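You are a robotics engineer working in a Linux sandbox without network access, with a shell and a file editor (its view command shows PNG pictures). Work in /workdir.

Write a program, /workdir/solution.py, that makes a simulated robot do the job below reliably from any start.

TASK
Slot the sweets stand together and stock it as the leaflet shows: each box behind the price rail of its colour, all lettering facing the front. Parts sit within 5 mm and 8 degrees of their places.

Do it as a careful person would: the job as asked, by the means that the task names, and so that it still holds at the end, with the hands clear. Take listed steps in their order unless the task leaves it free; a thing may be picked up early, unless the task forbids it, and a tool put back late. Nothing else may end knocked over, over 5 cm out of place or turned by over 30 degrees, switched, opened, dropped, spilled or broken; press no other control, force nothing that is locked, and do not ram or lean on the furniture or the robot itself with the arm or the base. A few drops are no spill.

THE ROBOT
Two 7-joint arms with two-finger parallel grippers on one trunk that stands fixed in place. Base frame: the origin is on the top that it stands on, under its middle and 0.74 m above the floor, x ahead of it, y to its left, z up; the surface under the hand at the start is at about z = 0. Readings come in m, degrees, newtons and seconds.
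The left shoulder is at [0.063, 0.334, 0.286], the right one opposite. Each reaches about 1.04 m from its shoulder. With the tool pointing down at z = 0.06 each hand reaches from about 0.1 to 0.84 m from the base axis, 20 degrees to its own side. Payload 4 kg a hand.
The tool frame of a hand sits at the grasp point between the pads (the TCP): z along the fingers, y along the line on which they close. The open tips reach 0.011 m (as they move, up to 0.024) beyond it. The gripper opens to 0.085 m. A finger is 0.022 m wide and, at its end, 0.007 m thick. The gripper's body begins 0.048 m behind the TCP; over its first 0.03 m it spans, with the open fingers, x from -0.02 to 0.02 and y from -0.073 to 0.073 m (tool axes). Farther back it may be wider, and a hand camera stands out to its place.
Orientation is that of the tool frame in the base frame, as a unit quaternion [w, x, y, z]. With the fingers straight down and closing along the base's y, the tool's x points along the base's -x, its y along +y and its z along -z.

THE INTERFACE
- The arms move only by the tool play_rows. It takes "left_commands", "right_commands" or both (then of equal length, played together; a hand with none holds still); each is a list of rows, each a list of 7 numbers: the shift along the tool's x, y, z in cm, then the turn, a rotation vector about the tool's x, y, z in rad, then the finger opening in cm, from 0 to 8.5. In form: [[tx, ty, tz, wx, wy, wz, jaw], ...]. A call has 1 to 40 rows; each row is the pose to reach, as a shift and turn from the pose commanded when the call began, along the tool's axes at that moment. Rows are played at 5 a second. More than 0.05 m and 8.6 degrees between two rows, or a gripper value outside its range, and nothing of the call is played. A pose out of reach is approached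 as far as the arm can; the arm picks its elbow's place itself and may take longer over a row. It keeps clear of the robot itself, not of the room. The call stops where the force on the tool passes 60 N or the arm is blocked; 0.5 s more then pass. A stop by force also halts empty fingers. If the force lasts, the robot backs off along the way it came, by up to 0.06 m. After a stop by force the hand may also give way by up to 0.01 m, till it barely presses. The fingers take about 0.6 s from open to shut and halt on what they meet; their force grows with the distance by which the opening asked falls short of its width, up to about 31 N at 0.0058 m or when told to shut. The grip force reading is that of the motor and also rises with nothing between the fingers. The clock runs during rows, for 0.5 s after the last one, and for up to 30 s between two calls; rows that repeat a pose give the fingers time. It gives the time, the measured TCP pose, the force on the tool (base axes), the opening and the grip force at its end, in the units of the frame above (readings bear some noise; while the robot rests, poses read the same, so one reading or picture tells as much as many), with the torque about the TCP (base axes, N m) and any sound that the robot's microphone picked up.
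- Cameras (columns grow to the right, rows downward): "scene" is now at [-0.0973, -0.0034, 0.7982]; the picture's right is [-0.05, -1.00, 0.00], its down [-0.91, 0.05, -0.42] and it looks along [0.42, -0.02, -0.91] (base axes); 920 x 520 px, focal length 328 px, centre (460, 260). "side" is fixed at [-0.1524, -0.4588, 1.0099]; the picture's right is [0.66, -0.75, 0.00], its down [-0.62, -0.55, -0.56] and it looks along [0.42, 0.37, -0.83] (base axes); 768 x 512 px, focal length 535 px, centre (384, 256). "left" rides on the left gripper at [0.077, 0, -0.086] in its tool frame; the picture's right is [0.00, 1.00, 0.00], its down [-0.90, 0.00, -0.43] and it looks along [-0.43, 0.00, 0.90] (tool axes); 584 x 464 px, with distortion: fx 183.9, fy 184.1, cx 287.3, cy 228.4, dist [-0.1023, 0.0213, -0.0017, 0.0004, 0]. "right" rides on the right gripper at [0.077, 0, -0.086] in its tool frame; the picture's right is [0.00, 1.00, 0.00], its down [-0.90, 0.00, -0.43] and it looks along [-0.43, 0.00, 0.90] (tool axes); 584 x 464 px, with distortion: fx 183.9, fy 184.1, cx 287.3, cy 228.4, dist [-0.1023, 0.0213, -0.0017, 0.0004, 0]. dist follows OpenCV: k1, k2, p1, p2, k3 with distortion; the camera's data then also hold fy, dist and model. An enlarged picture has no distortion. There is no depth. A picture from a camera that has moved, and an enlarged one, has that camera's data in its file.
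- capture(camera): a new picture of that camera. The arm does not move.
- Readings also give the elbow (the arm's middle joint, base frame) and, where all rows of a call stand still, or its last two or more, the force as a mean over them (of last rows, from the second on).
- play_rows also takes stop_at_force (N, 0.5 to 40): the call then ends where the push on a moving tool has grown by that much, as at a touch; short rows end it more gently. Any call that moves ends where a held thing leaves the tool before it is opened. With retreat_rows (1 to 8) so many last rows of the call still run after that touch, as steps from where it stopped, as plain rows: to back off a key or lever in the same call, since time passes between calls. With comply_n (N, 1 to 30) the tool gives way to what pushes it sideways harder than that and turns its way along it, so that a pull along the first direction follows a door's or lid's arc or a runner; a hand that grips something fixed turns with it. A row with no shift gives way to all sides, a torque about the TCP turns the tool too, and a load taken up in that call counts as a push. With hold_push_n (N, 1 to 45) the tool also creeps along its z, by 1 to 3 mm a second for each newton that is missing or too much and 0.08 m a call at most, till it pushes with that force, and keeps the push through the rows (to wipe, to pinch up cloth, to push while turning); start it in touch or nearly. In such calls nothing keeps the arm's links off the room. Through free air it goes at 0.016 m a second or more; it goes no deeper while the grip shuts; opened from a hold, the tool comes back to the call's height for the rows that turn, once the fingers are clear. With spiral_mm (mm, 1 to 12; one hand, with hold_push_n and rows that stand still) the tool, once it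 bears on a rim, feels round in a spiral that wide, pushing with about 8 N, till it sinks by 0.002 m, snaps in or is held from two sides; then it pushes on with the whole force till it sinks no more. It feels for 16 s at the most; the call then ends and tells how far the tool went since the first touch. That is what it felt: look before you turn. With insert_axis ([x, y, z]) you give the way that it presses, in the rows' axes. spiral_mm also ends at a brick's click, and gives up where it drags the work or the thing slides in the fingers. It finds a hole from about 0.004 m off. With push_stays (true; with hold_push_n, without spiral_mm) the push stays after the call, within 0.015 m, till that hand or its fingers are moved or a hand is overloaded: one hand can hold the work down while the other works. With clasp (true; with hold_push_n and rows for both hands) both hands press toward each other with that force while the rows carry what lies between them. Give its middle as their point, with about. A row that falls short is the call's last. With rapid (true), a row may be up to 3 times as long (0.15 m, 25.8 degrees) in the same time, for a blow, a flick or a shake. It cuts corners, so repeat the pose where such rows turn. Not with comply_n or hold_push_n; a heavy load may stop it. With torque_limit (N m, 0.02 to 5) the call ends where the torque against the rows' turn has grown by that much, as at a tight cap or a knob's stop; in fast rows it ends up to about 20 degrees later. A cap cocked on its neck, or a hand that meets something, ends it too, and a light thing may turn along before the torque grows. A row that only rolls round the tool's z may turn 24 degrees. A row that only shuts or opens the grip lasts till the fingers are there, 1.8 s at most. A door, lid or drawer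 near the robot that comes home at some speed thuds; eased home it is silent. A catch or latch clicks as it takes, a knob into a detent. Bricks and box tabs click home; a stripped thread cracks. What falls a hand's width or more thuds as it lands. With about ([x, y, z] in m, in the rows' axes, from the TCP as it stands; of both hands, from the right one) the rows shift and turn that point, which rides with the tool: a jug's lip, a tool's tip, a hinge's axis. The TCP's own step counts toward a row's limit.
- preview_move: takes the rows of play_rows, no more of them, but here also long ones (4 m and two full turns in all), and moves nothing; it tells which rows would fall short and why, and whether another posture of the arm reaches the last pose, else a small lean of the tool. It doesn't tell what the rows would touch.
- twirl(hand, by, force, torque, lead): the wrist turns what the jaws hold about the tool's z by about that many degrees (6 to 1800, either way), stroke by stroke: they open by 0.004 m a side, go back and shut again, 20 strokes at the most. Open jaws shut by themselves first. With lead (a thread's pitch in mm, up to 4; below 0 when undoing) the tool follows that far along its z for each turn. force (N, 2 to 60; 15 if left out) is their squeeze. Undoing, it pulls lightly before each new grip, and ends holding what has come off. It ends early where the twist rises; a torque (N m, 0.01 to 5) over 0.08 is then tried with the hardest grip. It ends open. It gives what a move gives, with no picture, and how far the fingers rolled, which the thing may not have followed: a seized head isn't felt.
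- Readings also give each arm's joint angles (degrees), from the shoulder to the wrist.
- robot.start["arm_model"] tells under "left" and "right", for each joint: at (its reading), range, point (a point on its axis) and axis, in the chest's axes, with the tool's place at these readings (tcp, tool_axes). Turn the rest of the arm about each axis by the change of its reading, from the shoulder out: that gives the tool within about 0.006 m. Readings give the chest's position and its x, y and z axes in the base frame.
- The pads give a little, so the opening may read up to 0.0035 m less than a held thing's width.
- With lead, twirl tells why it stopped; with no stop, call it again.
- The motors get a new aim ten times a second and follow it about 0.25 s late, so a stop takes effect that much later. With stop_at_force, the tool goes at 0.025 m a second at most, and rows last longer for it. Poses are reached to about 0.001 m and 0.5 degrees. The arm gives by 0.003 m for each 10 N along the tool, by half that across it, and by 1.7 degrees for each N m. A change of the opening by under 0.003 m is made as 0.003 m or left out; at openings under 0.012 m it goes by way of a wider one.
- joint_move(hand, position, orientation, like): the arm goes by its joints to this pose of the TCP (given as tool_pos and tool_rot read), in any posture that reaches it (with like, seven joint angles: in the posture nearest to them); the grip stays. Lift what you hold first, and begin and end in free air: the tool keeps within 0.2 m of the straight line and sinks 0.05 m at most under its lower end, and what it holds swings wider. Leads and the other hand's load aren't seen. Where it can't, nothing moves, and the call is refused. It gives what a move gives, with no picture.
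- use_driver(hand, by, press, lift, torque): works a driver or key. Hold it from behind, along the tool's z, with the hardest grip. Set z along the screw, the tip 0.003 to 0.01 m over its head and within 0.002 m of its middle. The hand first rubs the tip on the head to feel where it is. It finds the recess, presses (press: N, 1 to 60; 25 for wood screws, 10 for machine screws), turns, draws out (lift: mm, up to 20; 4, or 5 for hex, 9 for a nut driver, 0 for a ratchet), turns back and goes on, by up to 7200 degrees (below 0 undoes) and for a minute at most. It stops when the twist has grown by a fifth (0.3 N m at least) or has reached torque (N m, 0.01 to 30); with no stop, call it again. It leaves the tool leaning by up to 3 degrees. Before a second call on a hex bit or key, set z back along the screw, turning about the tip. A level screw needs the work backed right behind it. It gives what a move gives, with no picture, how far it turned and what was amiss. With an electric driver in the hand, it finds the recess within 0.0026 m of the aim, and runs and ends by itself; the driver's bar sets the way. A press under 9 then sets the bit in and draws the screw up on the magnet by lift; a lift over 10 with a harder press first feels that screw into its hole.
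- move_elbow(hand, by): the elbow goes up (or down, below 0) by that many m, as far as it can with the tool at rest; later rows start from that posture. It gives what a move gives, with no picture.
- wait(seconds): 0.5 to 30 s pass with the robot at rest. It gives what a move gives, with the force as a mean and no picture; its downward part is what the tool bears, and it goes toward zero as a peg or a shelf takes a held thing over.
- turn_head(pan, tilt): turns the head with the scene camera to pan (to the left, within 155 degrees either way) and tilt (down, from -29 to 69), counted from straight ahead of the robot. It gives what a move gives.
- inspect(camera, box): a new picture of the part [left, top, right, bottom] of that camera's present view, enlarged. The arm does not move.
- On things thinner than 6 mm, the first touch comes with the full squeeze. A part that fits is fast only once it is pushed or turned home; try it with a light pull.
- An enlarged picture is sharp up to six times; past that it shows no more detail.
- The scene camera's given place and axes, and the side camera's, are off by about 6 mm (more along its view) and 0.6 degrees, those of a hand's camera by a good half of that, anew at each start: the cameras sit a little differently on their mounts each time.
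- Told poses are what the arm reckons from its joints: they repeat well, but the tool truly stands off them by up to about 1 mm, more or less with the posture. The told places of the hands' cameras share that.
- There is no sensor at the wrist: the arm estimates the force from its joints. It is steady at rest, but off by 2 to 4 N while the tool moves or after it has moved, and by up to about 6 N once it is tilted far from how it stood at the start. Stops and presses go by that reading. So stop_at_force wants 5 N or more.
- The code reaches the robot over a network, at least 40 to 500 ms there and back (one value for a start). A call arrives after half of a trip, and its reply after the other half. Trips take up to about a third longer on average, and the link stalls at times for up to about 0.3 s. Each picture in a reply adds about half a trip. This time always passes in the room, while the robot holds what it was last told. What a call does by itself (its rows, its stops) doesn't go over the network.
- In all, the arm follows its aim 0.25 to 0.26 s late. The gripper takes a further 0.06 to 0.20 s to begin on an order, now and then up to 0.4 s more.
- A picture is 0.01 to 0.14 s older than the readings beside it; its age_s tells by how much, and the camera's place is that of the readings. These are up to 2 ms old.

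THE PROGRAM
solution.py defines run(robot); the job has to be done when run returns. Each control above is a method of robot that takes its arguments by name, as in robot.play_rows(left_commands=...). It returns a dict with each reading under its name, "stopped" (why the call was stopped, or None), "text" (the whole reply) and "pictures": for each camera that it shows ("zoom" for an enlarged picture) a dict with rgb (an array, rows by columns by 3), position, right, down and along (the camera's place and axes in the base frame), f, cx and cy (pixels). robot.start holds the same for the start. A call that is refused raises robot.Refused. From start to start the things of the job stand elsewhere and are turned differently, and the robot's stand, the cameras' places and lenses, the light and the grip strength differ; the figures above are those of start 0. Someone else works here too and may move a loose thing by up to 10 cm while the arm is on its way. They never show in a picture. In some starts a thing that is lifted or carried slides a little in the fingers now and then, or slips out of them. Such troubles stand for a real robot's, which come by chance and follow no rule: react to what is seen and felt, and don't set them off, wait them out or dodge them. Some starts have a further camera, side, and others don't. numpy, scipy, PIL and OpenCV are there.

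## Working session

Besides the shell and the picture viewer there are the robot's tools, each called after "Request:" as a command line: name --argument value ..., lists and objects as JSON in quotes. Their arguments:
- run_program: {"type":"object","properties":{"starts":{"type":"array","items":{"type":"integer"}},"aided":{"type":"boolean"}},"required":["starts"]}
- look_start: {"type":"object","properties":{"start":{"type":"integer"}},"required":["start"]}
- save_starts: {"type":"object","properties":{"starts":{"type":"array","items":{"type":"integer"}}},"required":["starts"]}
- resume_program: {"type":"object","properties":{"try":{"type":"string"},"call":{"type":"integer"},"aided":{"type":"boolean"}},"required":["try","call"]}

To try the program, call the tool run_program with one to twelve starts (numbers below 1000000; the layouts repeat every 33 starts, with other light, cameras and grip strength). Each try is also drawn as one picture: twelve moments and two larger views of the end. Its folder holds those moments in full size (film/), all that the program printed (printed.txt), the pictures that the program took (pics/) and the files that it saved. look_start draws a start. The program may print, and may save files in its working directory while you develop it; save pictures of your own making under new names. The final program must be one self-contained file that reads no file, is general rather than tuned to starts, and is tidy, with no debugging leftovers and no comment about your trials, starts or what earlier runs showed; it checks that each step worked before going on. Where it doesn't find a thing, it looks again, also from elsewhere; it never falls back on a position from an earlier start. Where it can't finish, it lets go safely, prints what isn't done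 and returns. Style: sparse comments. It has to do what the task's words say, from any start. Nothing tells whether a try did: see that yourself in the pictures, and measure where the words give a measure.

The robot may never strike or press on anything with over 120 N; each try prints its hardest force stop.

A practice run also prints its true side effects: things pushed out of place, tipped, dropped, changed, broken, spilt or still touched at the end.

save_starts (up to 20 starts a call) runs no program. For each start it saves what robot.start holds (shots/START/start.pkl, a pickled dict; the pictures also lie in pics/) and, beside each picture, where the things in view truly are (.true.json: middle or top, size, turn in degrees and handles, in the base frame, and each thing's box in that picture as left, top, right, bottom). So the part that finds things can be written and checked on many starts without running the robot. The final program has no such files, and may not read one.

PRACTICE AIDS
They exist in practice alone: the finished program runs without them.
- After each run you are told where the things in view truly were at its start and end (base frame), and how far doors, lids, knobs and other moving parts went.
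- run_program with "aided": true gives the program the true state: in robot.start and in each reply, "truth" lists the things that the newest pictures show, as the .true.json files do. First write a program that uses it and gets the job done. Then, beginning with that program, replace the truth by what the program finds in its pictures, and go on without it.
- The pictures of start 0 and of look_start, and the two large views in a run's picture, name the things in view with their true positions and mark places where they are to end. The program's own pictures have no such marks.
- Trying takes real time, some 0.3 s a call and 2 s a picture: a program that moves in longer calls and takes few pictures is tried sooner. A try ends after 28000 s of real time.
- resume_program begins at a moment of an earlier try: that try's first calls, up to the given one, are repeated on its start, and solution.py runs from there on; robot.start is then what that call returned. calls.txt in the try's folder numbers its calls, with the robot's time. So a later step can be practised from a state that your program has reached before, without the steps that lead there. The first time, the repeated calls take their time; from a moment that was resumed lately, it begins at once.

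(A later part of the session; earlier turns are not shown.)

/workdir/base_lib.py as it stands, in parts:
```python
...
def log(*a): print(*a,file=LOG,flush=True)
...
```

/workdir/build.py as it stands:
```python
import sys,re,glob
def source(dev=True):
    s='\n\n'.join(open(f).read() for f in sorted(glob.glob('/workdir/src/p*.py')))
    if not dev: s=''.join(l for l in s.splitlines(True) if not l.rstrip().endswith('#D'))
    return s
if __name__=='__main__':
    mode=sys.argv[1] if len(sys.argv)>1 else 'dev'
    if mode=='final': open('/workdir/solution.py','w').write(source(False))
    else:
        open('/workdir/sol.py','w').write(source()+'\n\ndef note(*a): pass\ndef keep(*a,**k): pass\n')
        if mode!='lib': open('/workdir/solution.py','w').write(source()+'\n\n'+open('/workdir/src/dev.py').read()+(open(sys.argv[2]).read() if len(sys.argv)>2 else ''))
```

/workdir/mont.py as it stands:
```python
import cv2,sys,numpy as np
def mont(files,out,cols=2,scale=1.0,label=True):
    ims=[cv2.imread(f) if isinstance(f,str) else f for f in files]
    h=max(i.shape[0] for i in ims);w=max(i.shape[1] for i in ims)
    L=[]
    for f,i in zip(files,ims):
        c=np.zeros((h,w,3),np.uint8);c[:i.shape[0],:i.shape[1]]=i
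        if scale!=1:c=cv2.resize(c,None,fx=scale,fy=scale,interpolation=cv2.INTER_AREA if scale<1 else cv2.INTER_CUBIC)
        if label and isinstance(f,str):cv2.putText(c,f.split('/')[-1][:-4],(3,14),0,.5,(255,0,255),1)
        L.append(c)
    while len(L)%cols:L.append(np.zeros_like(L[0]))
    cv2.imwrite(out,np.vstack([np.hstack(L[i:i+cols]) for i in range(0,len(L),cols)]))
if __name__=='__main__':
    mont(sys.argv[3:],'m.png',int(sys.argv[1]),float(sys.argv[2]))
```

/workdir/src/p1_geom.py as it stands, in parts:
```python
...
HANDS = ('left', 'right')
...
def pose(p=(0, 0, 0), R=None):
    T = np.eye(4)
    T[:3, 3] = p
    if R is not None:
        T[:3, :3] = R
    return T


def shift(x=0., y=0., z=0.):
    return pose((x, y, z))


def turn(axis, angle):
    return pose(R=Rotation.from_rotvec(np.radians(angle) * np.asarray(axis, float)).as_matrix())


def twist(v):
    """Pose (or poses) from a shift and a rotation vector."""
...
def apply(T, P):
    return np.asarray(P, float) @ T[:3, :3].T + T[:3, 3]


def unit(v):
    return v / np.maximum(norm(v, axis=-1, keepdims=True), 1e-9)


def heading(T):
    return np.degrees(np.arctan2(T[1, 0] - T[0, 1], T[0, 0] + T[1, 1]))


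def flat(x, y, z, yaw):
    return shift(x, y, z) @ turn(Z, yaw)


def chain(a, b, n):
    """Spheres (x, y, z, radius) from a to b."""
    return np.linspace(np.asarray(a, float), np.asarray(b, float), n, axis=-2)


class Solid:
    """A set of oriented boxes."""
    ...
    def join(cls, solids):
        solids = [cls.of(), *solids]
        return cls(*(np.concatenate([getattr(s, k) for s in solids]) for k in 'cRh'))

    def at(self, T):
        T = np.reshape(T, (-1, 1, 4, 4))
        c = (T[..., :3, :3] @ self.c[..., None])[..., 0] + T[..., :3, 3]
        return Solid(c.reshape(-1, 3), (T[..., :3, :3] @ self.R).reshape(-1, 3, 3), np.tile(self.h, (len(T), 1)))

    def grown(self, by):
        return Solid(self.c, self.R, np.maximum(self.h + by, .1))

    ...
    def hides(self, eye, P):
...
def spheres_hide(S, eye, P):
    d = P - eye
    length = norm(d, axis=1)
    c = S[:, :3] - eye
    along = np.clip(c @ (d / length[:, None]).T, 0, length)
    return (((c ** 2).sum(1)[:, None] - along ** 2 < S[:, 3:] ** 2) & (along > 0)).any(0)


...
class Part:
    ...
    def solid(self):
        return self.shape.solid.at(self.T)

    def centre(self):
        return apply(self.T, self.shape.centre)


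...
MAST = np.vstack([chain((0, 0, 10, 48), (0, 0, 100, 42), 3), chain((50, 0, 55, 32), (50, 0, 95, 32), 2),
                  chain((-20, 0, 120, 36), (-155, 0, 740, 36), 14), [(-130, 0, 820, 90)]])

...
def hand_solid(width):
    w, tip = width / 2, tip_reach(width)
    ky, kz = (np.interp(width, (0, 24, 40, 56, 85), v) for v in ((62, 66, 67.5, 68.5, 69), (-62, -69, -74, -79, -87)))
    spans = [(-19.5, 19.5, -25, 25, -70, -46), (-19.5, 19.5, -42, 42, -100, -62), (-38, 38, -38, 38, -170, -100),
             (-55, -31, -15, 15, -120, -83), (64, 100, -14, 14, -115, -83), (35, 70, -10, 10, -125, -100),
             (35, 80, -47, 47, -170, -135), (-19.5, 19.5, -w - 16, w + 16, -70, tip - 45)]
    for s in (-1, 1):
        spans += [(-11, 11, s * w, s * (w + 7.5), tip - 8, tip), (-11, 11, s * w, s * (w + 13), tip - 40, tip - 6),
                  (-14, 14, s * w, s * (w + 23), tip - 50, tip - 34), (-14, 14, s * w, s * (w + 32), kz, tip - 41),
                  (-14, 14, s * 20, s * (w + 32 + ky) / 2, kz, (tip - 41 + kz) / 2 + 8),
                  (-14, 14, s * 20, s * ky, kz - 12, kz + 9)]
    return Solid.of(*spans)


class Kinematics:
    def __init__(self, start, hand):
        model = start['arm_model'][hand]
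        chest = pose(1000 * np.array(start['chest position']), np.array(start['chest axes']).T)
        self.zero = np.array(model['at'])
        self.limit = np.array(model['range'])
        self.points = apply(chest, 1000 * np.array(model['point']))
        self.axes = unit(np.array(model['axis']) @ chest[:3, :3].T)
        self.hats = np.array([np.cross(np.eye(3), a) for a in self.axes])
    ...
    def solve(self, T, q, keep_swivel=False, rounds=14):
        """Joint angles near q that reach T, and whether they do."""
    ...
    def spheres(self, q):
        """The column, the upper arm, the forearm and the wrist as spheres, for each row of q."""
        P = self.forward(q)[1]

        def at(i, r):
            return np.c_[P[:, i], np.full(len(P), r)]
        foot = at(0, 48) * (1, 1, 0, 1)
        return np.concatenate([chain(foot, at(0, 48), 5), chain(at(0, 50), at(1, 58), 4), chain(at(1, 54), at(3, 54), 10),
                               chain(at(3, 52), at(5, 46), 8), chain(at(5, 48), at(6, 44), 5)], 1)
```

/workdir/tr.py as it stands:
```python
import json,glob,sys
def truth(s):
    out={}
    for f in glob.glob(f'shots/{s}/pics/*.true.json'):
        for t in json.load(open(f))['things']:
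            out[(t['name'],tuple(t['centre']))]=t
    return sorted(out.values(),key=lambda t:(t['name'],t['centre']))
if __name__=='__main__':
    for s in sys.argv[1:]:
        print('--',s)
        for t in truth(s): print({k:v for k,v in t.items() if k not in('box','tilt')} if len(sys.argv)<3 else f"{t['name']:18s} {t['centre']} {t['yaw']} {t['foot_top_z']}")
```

View /workdir/m.png

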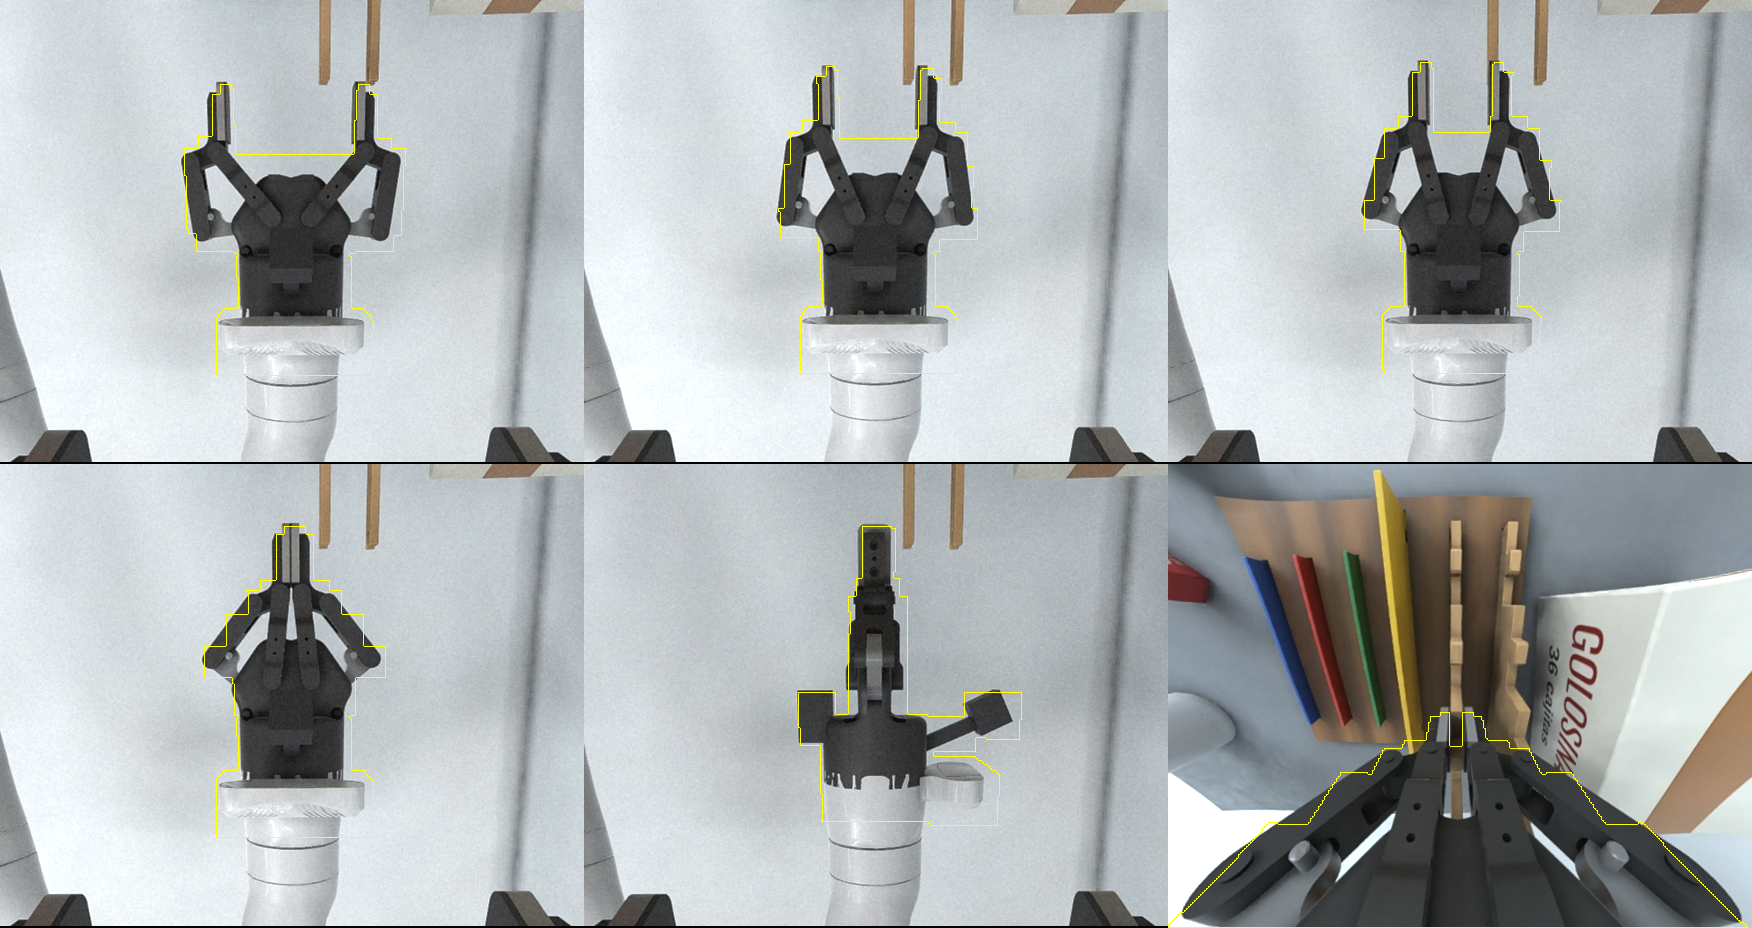

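View /workdir/m1.png

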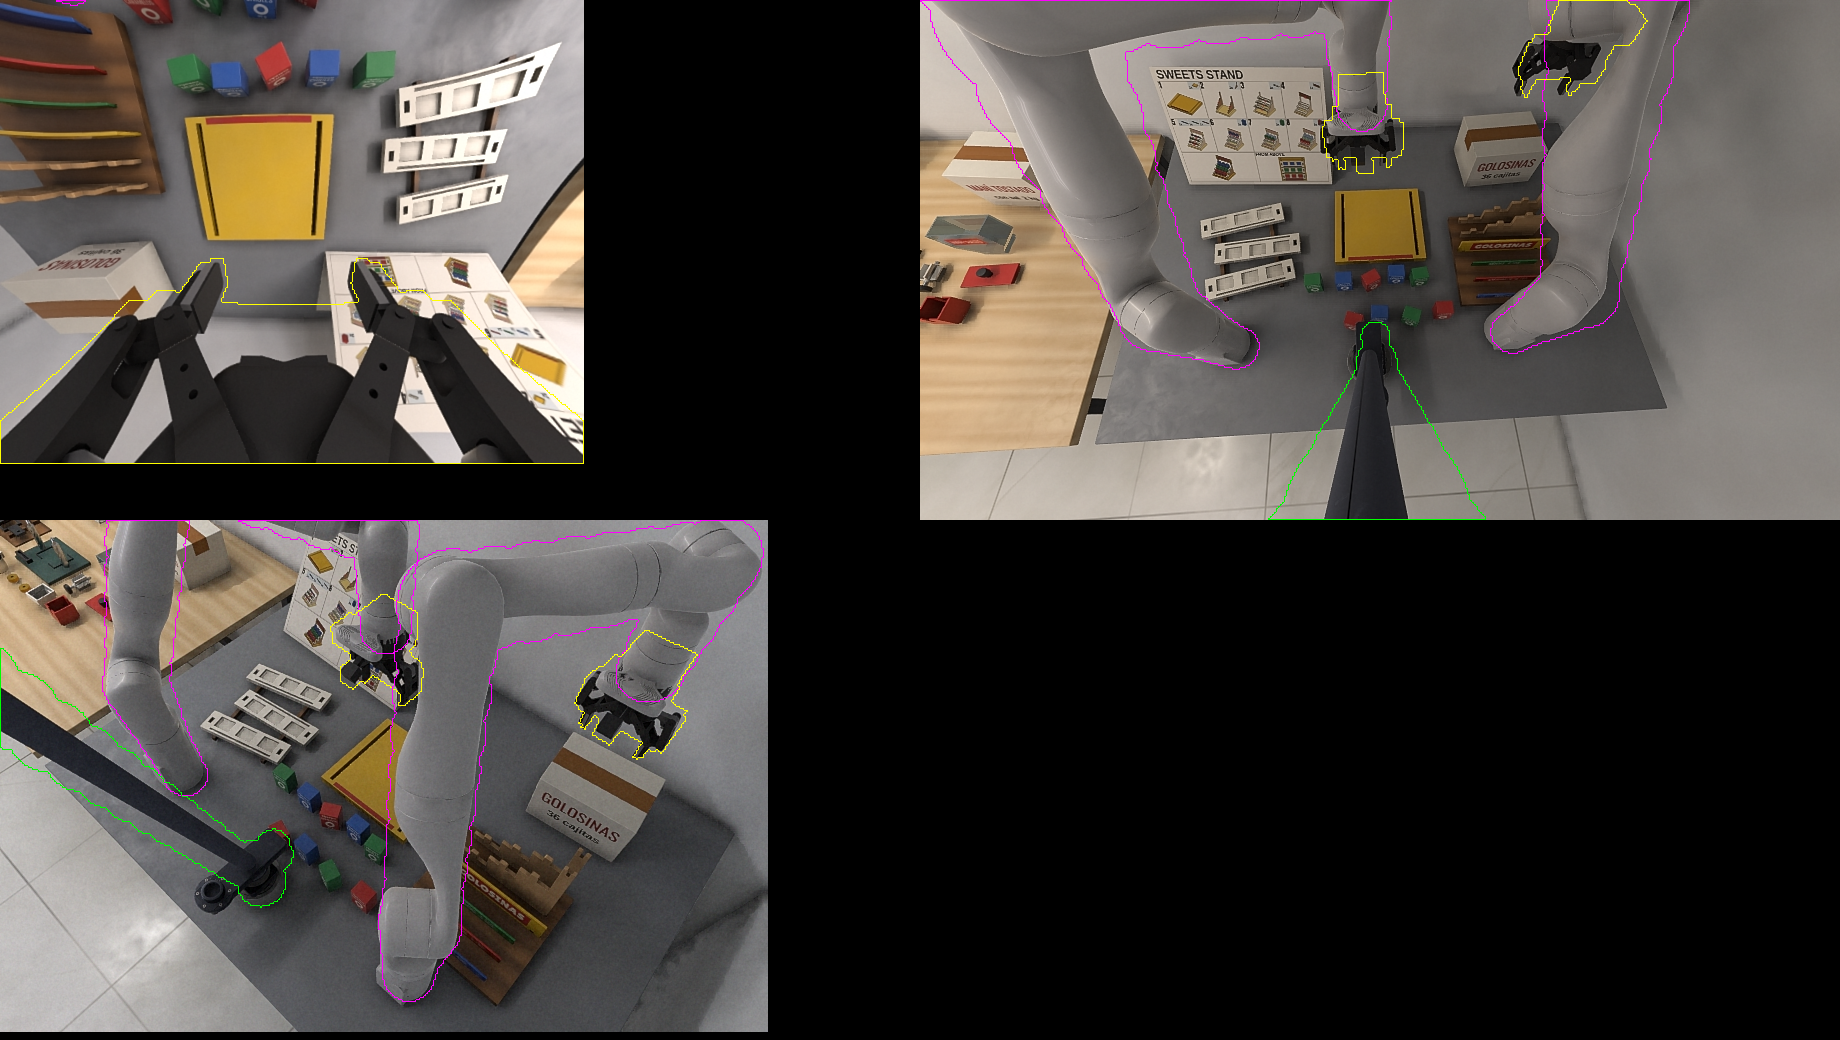

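```bash
cd /workdir/src && python3 - <<'E'
s=open('p1_geom.py').read()
s=s.replace("chain((-20, 0, 120, 36), (-155, 0, 740, 36), 14)","chain((-18, 0, 120, 30), (-155, 0, 740, 27), 22)")
s=s.replace("chain(at(0, 50), at(1, 58), 4)","chain(at(0, 50), at(1, 64), 4)")
a=s.index("    for s in (-1, 1):\n        spans +="); b=s.index("class Kinematics")
s=s[:a]+'''    link = np.array([0, ky - w - 32, kz - tip + 48])
    links = []
    for s in (-1, 1):
        spans += [(-11, 11, s * w, s * (w + 7.5), tip - 8, tip), (-11, 11, s * w, s * (w + 13), tip - 40, tip - 6),
                  (-14, 14, s * w, s * (w + 30), tip - 54, tip - 40), (-14, 14, s * 20, s * (ky - 3), kz - 9, kz + 6)]
        slant = turn(X, -s * np.degrees(np.arctan2(link[1], link[2])))
        links.append(Solid.of((-14, 14, -7, 7, -4, norm(link) + 4)).at(shift(0, s * (w + 25), tip - 48) @ slant))
    return Solid.join([Solid.of(*spans), *links])


'''+s[b:]
open('p1_geom.py','w').write(s)
E
cat > p2_vision.py <<'E'
# ---------------------------------------------------------------- vision

TONES = {
    'yellow': lambda r, g, b: (np.minimum(r, g) - 1.6 * b) / .6,
    'red': lambda r, g, b: (r - 1.6 * np.maximum(g, b)) / .5,
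    'green': lambda r, g, b: (g - np.maximum(1.3 * r, 1.1 * b)) / .3,
    'blue': lambda r, g, b: (b - 1.35 * np.maximum(r, g)) / .4,
    'tan': lambda r, g, b: np.minimum(r - 1.1 * b, np.minimum(5 * (b - .28 * r), 6 * (g - .58 * r))) / .45,
    'white': lambda r, g, b: np.log(np.minimum(np.minimum(r, g), b) + .15) / .55 + 3,
}
RANDOM = np.random.default_rng(0)


def sample(image, uv):
    shape = uv.shape[:-1]
    uv = uv.reshape(-1, shape[-1], 2).astype(np.float32)
    out = cv2.remap(image, uv, None, cv2.INTER_LINEAR, borderMode=cv2.BORDER_REPLICATE)
    return out.reshape(shape + image.shape[2:])


def told_pose(picture):
    axes = np.array([picture['right'], picture['down'], picture['along']]).T
    return pose(1000 * np.array(picture['position']), Rotation.from_matrix(axes).as_matrix())


class Camera:
    def __init__(self, picture):
        self.lens = {k: v for k, v in picture.items() if k != 'rgb'}
        self.size = picture['rgb'].shape[1::-1]
        self.offset = np.eye(4)
        rgb = picture['rgb'][::4, ::4].reshape(-1, 3).astype(float)
        rgb = rgb[(rgb.min(1) > 50) & (rgb.max(1) < 240)]
        self.gains = np.ones(3)
        for spread in (.3, .15):
            even = rgb * self.gains
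            grey = rgb[np.ptp(even, axis=1) < spread * even.max(1)]
            if len(grey) > 100:
                self.gains = 1 / np.median(grey / grey.mean(1, keepdims=True), 0)

    def frame(self, local):
        """The box in the camera's own picture round points given in its frame."""
        lens = self.lens
        xy = np.clip(local[:, :2] / np.maximum(local[:, 2:], 20), -1.7, 1.7)
        k, r2 = lens.get('dist', (0, 0)), np.minimum((xy ** 2).sum(1, keepdims=True), 4)
        uv = xy * (1 + k[0] * r2 + k[1] * r2 ** 2) * lens['f'] + (lens['cx'], lens['cy'])
        size = np.array(self.size)
        lo = np.clip(uv.min(0) - 6, 0, size - 60)
        hi = np.clip(uv.max(0) + 6, lo + 58, size - 1)
        return [int(v) for v in (*lo, *hi)]


class View:
    """An undistorted picture, with the robot's body as it stood then."""

    def __init__(self, picture, camera, hands, arms):
        self.told = told_pose(picture)
        self.T = self.told @ camera.offset
        self.f, self.middle = picture['f'], np.array([picture['cx'], picture['cy']])
        self.size = np.array(picture['rgb'].shape[1::-1])
        self.hands, self.arms = hands.grown(1.5), arms
        rgb = (picture['rgb'] * camera.gains).astype(np.float32)
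        level = np.clip(np.percentile(rgb[::4, ::4].max(2), 60), 70, 130)
        self.rgb = cv2.GaussianBlur(rgb / np.float32(level), (0, 0), .8)
        self.cache = {}

    @property
    def eye(self):
        return self.T[:3, 3]

    def local(self, P):
        return (P - self.eye) @ self.T[:3, :3]

    def project(self, P):
        c = self.local(P)
        return c[..., :2] / np.maximum(c[..., 2:], 1) * self.f + self.middle

    def contains(self, uv, border=3):
        return ((uv > border) & (uv < self.size - 1 - border)).all(-1)

    def scale(self, p):
        """Pixels to a mm at the point p."""
        return self.f / max(self.local(p)[2], 30)

    def shows(self, P, scenery):
        ok = self.contains(self.project(P)) & (self.local(P)[:, 2] > 30)
        near = P[ok] + .6 * unit(self.eye - P[ok])
        ok[ok] = ~(Solid.join([self.hands, scenery]).hides(self.eye, near) | spheres_hide(self.arms, self.eye, near))
        return ok

    def tone(self, colour):
        if colour not in self.cache:
            self.cache[colour] = np.maximum(TONES[colour](*self.rgb.transpose(2, 0, 1)), 0)
        return self.cache[colour]

    def slopes(self, colour, blur):
        blur = round(float(np.clip(blur, .7, 8)), 1)
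        if (colour, blur) not in self.cache:
            soft = cv2.GaussianBlur(self.tone(colour), (0, 0), blur)
            self.cache[colour, blur] = np.dstack(np.gradient(soft)[::-1]) * np.float32(2.5 * np.hypot(blur, 1.2))
        return self.cache[colour, blur]

    def open_mask(self, scenery=None):
        """Where neither the robot nor the given scenery is in the picture."""
        if 'open' not in self.cache:
            u, v = np.meshgrid(*(np.arange(2.5, n, 6) for n in self.size))
            rays = np.c_[(np.c_[u.ravel(), v.ravel()] - self.middle) / self.f, np.ones(u.size)]
            far = 3000 * rays @ self.T[:3, :3].T
            self.cache['open'] = far, u.shape, (self.hands.hides(self.eye, self.eye + far)
                                                | spheres_hide(self.arms, self.eye, self.eye + far))
        far, shape, hidden = self.cache['open']
        if scenery is not None:
            hidden = hidden | scenery.hides(self.eye, self.eye + far)
        return cv2.resize(np.float32(~hidden.reshape(shape)), None, fx=6, fy=6)

    def from_above(self, image, z, area, step):
        """The image laid on the level z; rows run along x and columns along y."""
        x, y = np.meshgrid(np.arange(area[0], area[1], step), np.arange(area[2], area[3], step), indexing='ij')
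        uv = self.project(np.dstack([x, y, np.full(x.shape, z)]))
        return sample(image, uv) * self.contains(uv, 0)


class Outline:
    """Points on the edges that a view should show of a part; normals point to the side with more of its colour."""

    def __init__(self, view, part, scenery):
        shape, R = part.shape, part.T[:3, :3]
        P, normals = apply(part.T, shape.points), shape.normals @ R.T
        facing = (normals * unit(view.eye - P)[:, None]).sum(2)
        printed = shape.widths[:, 1] == 0
        seen = (facing * np.maximum(shape.widths, .1) * view.scale(part.centre()) > 1.2)
        seen[printed, 1] = False
        up = normals[..., 2]
        crease = seen.all(1)
        wide = (facing * shape.widths).min(1) * view.scale(part.centre()) > 3
        owner = np.where(crease, up.argmax(1), seen.argmax(1))
        use = seen.any(1) & (~crease | (wide & (abs(up[:, 0] - up[:, 1]) > .5)))
        use[use] = view.shows(P[use], Solid.join([scenery, part.solid().grown(-.25)]))
        self.view, self.part, self.points = view, part, shape.points[use]
        self.index = shape.index[use]  #D
        P, inward = P[use], -normals[use, 1 - owner[use]]
        uv = view.project(P)
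        t = unit(view.project(P + shape.along[use] @ R.T) - uv)
        n = t[:, ::-1] * (1, -1)
        self.normals = n * np.sign(((view.project(P + inward) - uv) * n).sum(1))[:, None]
        self.weights = np.where(crease[use], .4, 1.)

    def world(self):
        return apply(self.part.T, self.points)

    def score(self, moves, blur):
        """How well the picture's edges agree after each of these moves of the part."""
        if not len(self.points):
            return np.zeros(len(moves))
        every = len(self.points) // 160 + 1
        P = self.world()[::every] @ moves[:, :3, :3].transpose(0, 2, 1) + moves[:, None, :3, 3]
        slopes = self.view.slopes(self.part.colour, blur * self.view.scale(self.part.centre()))
        rise = (sample(slopes, self.view.project(P)) * self.normals[::every]).sum(2)
        return np.tanh(2.5 * rise) @ self.weights[::every] * every

    def match(self, reach):
        """The distance in pixels from each point to the nearest fitting edge, and how clear that edge is."""
        view = self.view
        reach = max(1.5, reach * view.scale(self.part.centre()))
        steps = np.arange(-np.ceil(reach) - 2, np.ceil(reach) + 2.1, .5)
        line = view.project(self.world())[:, None] + self.normals[:, None] * steps[:, None]
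        rgb, tone = sample(view.rgb, line), sample(view.tone(self.part.colour), line)
        change = norm(rgb[:, 3:-1] - rgb[:, 1:-3], axis=2)
        rise = np.tanh(5 * (tone[:, 4:] - tone[:, :-4]))[:, 1:-1]
        a, b, c = change[:, :-2], change[:, 1:-1], change[:, 2:]
        steps = steps[3:-3]
        clear = (b >= a) * (b > c) * np.maximum(rise, 0)
        i, k = np.arange(len(line)), (clear * np.sqrt(b) * np.exp(-(steps / reach) ** 2)).argmax(1)
        a, b, c = a[i, k], b[i, k], c[i, k]
        return steps[k] + .25 * np.clip((a - c) / np.minimum(a - 2 * b + c, -1e-6), -2, 2), clear[i, k]

    def support(self):
        """The weight of the points that lie on an edge, and of all of them."""
        if not len(self.points):
            return 0., 0.
        off, clear = self.match(1.)
        near = abs(off) < max(1., .7 * self.view.scale(self.part.centre()))
        return float(self.weights @ (near * np.clip(3 * clear - .3, 0, 1))), float(self.weights.sum())


class Freedom:
    """A small unknown move, shared by parts or by views, with its likely size along and about the pivot's axes."""

    def __init__(self, members, sigma, pivot=None):
        self.members, self.sigma, self.v = members, np.array(sigma, float), np.zeros(6)
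        self.pivots = [m.T if pivot is None else pivot for m in members]

    @classmethod
    def of(cls, part, sigma):
        return cls([part], sigma, part.T @ shift(*part.shape.centre))

    def moves(self, v, i=0):
        return self.pivots[i] @ twist(v) @ inv(self.pivots[i])

    def take(self, v):
        for i, member in enumerate(self.members):
            member.T = self.moves(v, i) @ member.T
        self.v += v


def search(outlines, freedom, spread, blurs=(2., 1.2, .7)):
    """Moves the freedom's parts to where their edges agree best within the spread."""
    spread = np.array(spread, float)
    best = np.zeros((1, 6))
    for i, blur in enumerate(blurs):
        if i == 0:
            v = RANDOM.uniform(-1, 1, (3000, 6)) * spread * RANDOM.choice([.4, 1, 1], (3000, 1))
        else:
            v = best[RANDOM.integers(len(best), size=900)] + RANDOM.normal(size=(900, 6)) * spread * .2 / i ** 1.5
        v = np.vstack([best, v])
        score = sum(o.score(freedom.moves(v), blur) for o in outlines)
        score *= 1 - .03 * ((v / np.maximum(spread, 1e-3)) ** 2).sum(1)
        best = v[np.argsort(-score)[:10]]
    freedom.take(best[0])


def refine(outlines, freedoms, reaches=(2., 1.2, .8)):
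    """Robust least squares of the freedoms on the edges found."""
    outlines = [o for o in outlines if len(o.points)]
    prior = 1 / np.maximum(np.concatenate([f.sigma for f in freedoms]), 1e-3) ** 2
    for reach in reaches if outlines else ():
        rows, offs, clears, sigmas, scales = [], [], [], [], []
        for o in outlines:
            view, P = o.view, o.world()
            c = view.local(P)
            pull = np.c_[o.normals, -(o.normals * c[:, :2]).sum(1) / c[:, 2]] * view.f / c[:, 2:] @ view.T[:3, :3].T
            J = np.zeros((len(P), len(freedoms), 6))
            for k, freedom in enumerate(freedoms):
                for member, F in zip(freedom.members, freedom.pivots):
                    if member is o.part or member is view:
                        row = np.c_[pull @ F[:3, :3], np.radians(np.cross(P - F[:3, 3], pull)) @ F[:3, :3]]
                        J[:, k] = -row if member is view else row
            off, clear = o.match(reach)
            rows.append(J.reshape(len(P), -1))
            offs.append(off)
            clears.append(clear * o.weights)
            sigmas.append(np.hypot(.5, .25 * view.f / c[:, 2]))
            scales.append(np.maximum(.5, .4 * reach * view.f / c[:, 2]))
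        J, off, clear, sigma, scale = map(np.concatenate, (rows, offs, clears, sigmas, scales))
        sofar, step = np.concatenate([f.v for f in freedoms]), np.zeros(len(prior))
        for _ in range(6):
            w = clear / sigma ** 2 / (1 + ((off - J @ step) / scale) ** 2) ** 1.5
            step = np.linalg.solve(J.T * w @ J + np.diag(prior), J.T @ (w * off) - prior * sofar)
        for freedom, v in zip(freedoms, step.reshape(-1, 6)):
            freedom.take(v)


def agreement(outlines):
    """The share of the outline that lies on edges, and the amount."""
    on, whole = np.sum([o.support() for o in outlines], 0)
    return on / max(whole, 1), on


def locate(part, view, scenery, spread, sigma=None):
    """Fits a part that is within the spread of where it is thought to be."""
    search([Outline(view, part, scenery)], Freedom.of(part, spread), spread)
    freedom = Freedom.of(part, spread if sigma is None else sigma)
    for reaches in ((2., 1.4), (1., .8)):
        refine([Outline(view, part, scenery)], [freedom], reaches)
    return agreement([Outline(view, part, scenery)])


def oblong(length, width, yaw, step):
    n = int(np.hypot(length, width) / 2 / step) + 2
    x, y = np.mgrid[-n:n + 1, -n:n + 1] * step
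    c, s = np.cos(np.radians(yaw)), np.sin(np.radians(yaw))
    return abs(c * x + s * y) - width / 2, abs(c * y - s * x) - length / 2


# Levels at which the colour must show, then the footprint along y and x, and the foot's height.
FOOTPRINTS = {'base': ((22,), 240, 224, 0), 'shelf': ((18,), 220, 56, 8), 'header': ((66,), 230, 5, 6),
              'rail': ((34,), 170, 5, 10), 'box': ((6, 28, 50), 26, 26, 0)}


def guesses(view, kind, colour, area, scenery, count):
    """Rough poses at which the view shows the part's footprint in its colour."""
    levels, length, width, foot = FOOTPRINTS[kind]
    step = 4. if kind == 'base' else 3.
    tone, clear = view.tone(colour), view.open_mask(scenery)
    seen = view.from_above(clear, levels[-1], area, step) > .9
    if not seen.any():
        return []
    if colour == 'white':
        tone = tone - np.percentile(view.from_above(tone, 0, area, step)[seen], 40)
        mask = np.clip(1.6 * tone - .3, 0, 1)
    else:
        size = int(7 * view.f / view.eye[2]) | 1
        mask = cv2.morphologyEx(np.clip(4 * tone - .4, 0, 1), cv2.MORPH_CLOSE, np.ones((size, size)))
    cover = np.float32(np.min([view.from_above(mask, z, area, step) for z in levels], 0) * seen)
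    yaws = (0,) if kind == 'box' else np.arange(-45, 45, 3.) if kind == 'base' else np.arange(-90, 90, 4.)
    best, best_yaw = np.full(cover.shape, -9., np.float32), np.zeros(cover.shape)
    for yaw in yaws:
        across, along = oblong(length, width, yaw, step)
        out = np.maximum(across, along)
        inside = np.clip(.5 - out / step, 0, 1)
        ring = (along > 3) & (along < 30) & (across < 0) if width < 10 else (out > 3) & (out < 12)
        kernel = inside / inside.sum() - (0 if kind == 'box' else .8) * ring / ring.sum()
        if width < 10:
            behind = (across > 4) & (across < 10) & (along < 0)
            kernel -= .5 * behind / behind.sum()
        score = cv2.filter2D(cover, -1, np.float32(kernel), borderType=cv2.BORDER_CONSTANT)
        best_yaw[score > best] = yaw
        best = np.maximum(best, score)
    found = []
    x, y = np.mgrid[:best.shape[0], :best.shape[1]] * step + np.array(area[::2])[:, None, None]
    while len(found) < count and best.max() > .25:
        i = np.unravel_index(best.argmax(), best.shape)
        T = flat(x[i], y[i], foot, best_yaw[i])
        found.append(T)
        u, v = (x - x[i]) * T[0, 0] + (y - y[i]) * T[1, 0], (y - y[i]) * T[0, 0] - (x - x[i]) * T[1, 0]
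        best[(abs(u) < max(25, .9 * width)) & (abs(v) < max(25, .6 * length))] = -9
    return found


def settle(kind, colour, T, view, scenery):
    """Fits a part to a rough pose; gives the part, the share of its outline that is found, and the amount."""
    if kind == 'box':
        starts, spread = [T @ turn(Z, a) for a in range(0, 180, 12)], (12, 12, 0, 0, 0, 7)
    elif kind in ('shelf', 'base'):
        starts, spread = [T @ turn(Z, a) for a in range(0, 360, 180 if kind == 'shelf' else 90)], (9, 14, 0, 0, 0, 4)
    else:
        starts, spread = [T], (9, 14, 0, 0, 0, 4)
    parts = [Part(kind, colour, start) for start in starts]
    if kind == 'box':
        moves = RANDOM.uniform(-1, 1, (250, 6)) * spread

        def promise(part):
            outline = Outline(view, part, scenery)
            return outline.score(Freedom.of(part, spread).moves(moves), 2.).max() / (outline.weights.sum() + 10)
        parts = sorted(parts, key=promise)[-3:]
    results = []
    for part in parts:
        result = locate(part, view, scenery, spread, np.add(spread, (0, 0, 1, .5, .5, 0)))
        if kind == 'shelf':
            result = locate(part, view, scenery, (4, 4, 6, 5, 14, 1.5))
        results.append((part, *result))
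    return max(results, key=lambda r: r[1] * r[2])


def detect(view, kind, colour, area, scenery, count):
    return [settle(kind, colour, T, view, scenery) for T in guesses(view, kind, colour, area, scenery, count)]
E
cd /workdir && python3 build.py lib && cat > dbg.py <<'E'
from sol import *
import pickle,json,glob,time
from mont import mont
np.set_printoptions(suppress=True,precision=2,linewidth=200)
def tool(st,h):
    q=st[h+'_tool_rot']; return pose(1000*np.array(st[h+'_tool_pos']),Rotation.from_quat([*q[1:],q[0]]).as_matrix())
def body(st,start,cam=None):
    hs=Solid.join([hand_solid(st[h+'_grip_width']*1000).at(tool(st,h)) for h in HANDS])
    S=np.vstack([MAST[:-4]]+[Kinematics(start,h).spheres(st[h+'_joint angles'])[0] for h in HANDS])
    return hs,S
def show(view,outlines,s=1.):
    im=np.clip(view.rgb[...,::-1]*105,0,255).astype(np.uint8); im=cv2.resize(im,None,fx=s,fy=s,interpolation=cv2.INTER_CUBIC)
    for o in outlines:
        if not len(o.points): continue
        off,clear=o.match(1.); near=(abs(off)<max(1.,.7*view.scale(o.part.centre())))&(clear>.25)
        for uv,k in zip(view.project(o.world()),near):
            cv2.circle(im,tuple(np.int32(((uv+.5)*s-.5)*16)),20,(255,255,0) if k else (255,0,255),-1,cv2.LINE_AA,4)
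    return im
def desc(T): return np.round(np.r_[T[:3,3],heading(T),np.degrees(np.arccos(np.clip(T[2,2],-1,1)))],1)
E
cat > t_det.py <<'E'
from dbg import *
from tr import truth
import sys
ims=[]
for s in map(int,sys.argv[1:]):
    st=pickle.load(open(f'shots/{s}/start.pkl','rb')); pic=st['pictures']['scene']
    v=View(pic,Camera(pic),*body(st,st)); t=time.time()
    area=(-130,620,-760,700); parts=[]; txt=[]
    for kind,col,n in [('base','yellow',1),('header','yellow',1),('rail','red',1),('rail','green',1),('rail','blue',1),('shelf','white',4),('box','red',4),('box','green',4),('box','blue',4)]:
        sc=Solid.join(p.solid() for p in parts if p.kind!='box')
        r=detect(v,kind,col,area,sc,n)
        txt.append(kind[0]+col[0]+' '+' '.join('%.2f/%d'%x[1:] for x in r))
        parts+=[x[0] for x in r if x[1]>.4]
    print(s,'%.1fs'%(time.time()-t),' | '.join(txt))
    im=show(v,[Outline(v,p,Solid.of()) for p in parts],2)
    c=v.project(parts[0].centre())*2; x0=int(np.clip(c[0]-500,0,840)); y0=int(np.clip(c[1]-150,0,590))
    ims.append(im[y0:y0+450,x0:x0+1000])
mont(ims,'m.png',2)
E
python3 t_det.py 0 1 2 4 7 9
```

```text
0 4.1s by 0.86/185 | hy 0.45/41 | rr 0.79/31 | rg 0.13/6 | rb 0.38/19 | sw 0.18/43 0.93/201 0.91/191 0.89/169 | br 0.85/49 0.83/47 0.63/34 0.83/47 | bg 0.80/46 0.67/38 0.84/48 0.53/30 | bb 0.65/37 0.83/47 0.85/48
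1 4.0s by 0.77/153 | hy 0.52/30 | rr 0.28/14 | rg 0.32/15 | rb 0.33/16 | sw 0.98/212 0.97/191 1.00/243 0.14/28 | br 1.00/54 0.89/51 0.76/43 0.48/27 | bg 0.76/46 0.64/36 0.80/45 0.47/27 | bb 0.69/39 0.84/48 0.52/28
2 4.1s by 0.93/188 | hy 0.52/32 | rr 0.12/6 | rg 0.28/13 | rb 0.09/4 | sw 0.13/29 0.12/25 0.17/36 1.00/241 | br 0.81/46 0.68/39 0.88/50 0.55/31 | bg 0.85/49 0.79/45 0.78/45 0.80/46 | bb 0.72/41 0.75/43 0.80/46
4 4.2s by 0.87/179 | hy 0.56/58 | rr 0.98/49 | rg 0.55/27 | rb 0.64/31 | sw 0.71/147 0.12/27 0.12/23 0.18/39 | br 0.84/51 0.85/49 0.67/38 0.83/50 | bg 0.72/41 0.79/45 0.68/39 0.75/42 | bb 0.71/33 0.48/27 0.69/39
7 4.2s by 0.85/186 | hy 0.53/54 | rr 0.86/43 | rg 0.64/32 | rb 0.79/39 | sw 0.95/186 0.91/161 0.92/141 0.16/34 | br 0.86/49 0.87/50 0.87/49 0.45/25 | bg 0.91/52 0.76/43 0.60/34 0.80/46 | bb 0.80/45 0.72/41 0.69/39
9 4.1s by 0.90/181 | hy 0.61/62 | rr 0.98/48 | rg 0.64/32 | rb 0.74/36 | sw 0.01/1 0.12/23 0.12/21 0.18/38 | br 0.81/46 0.74/44 0.79/45 | bg 0.88/53 0.79/45 0.83/47 0.68/39 | bb 0.63/36 0.77/44 0.82/47
```

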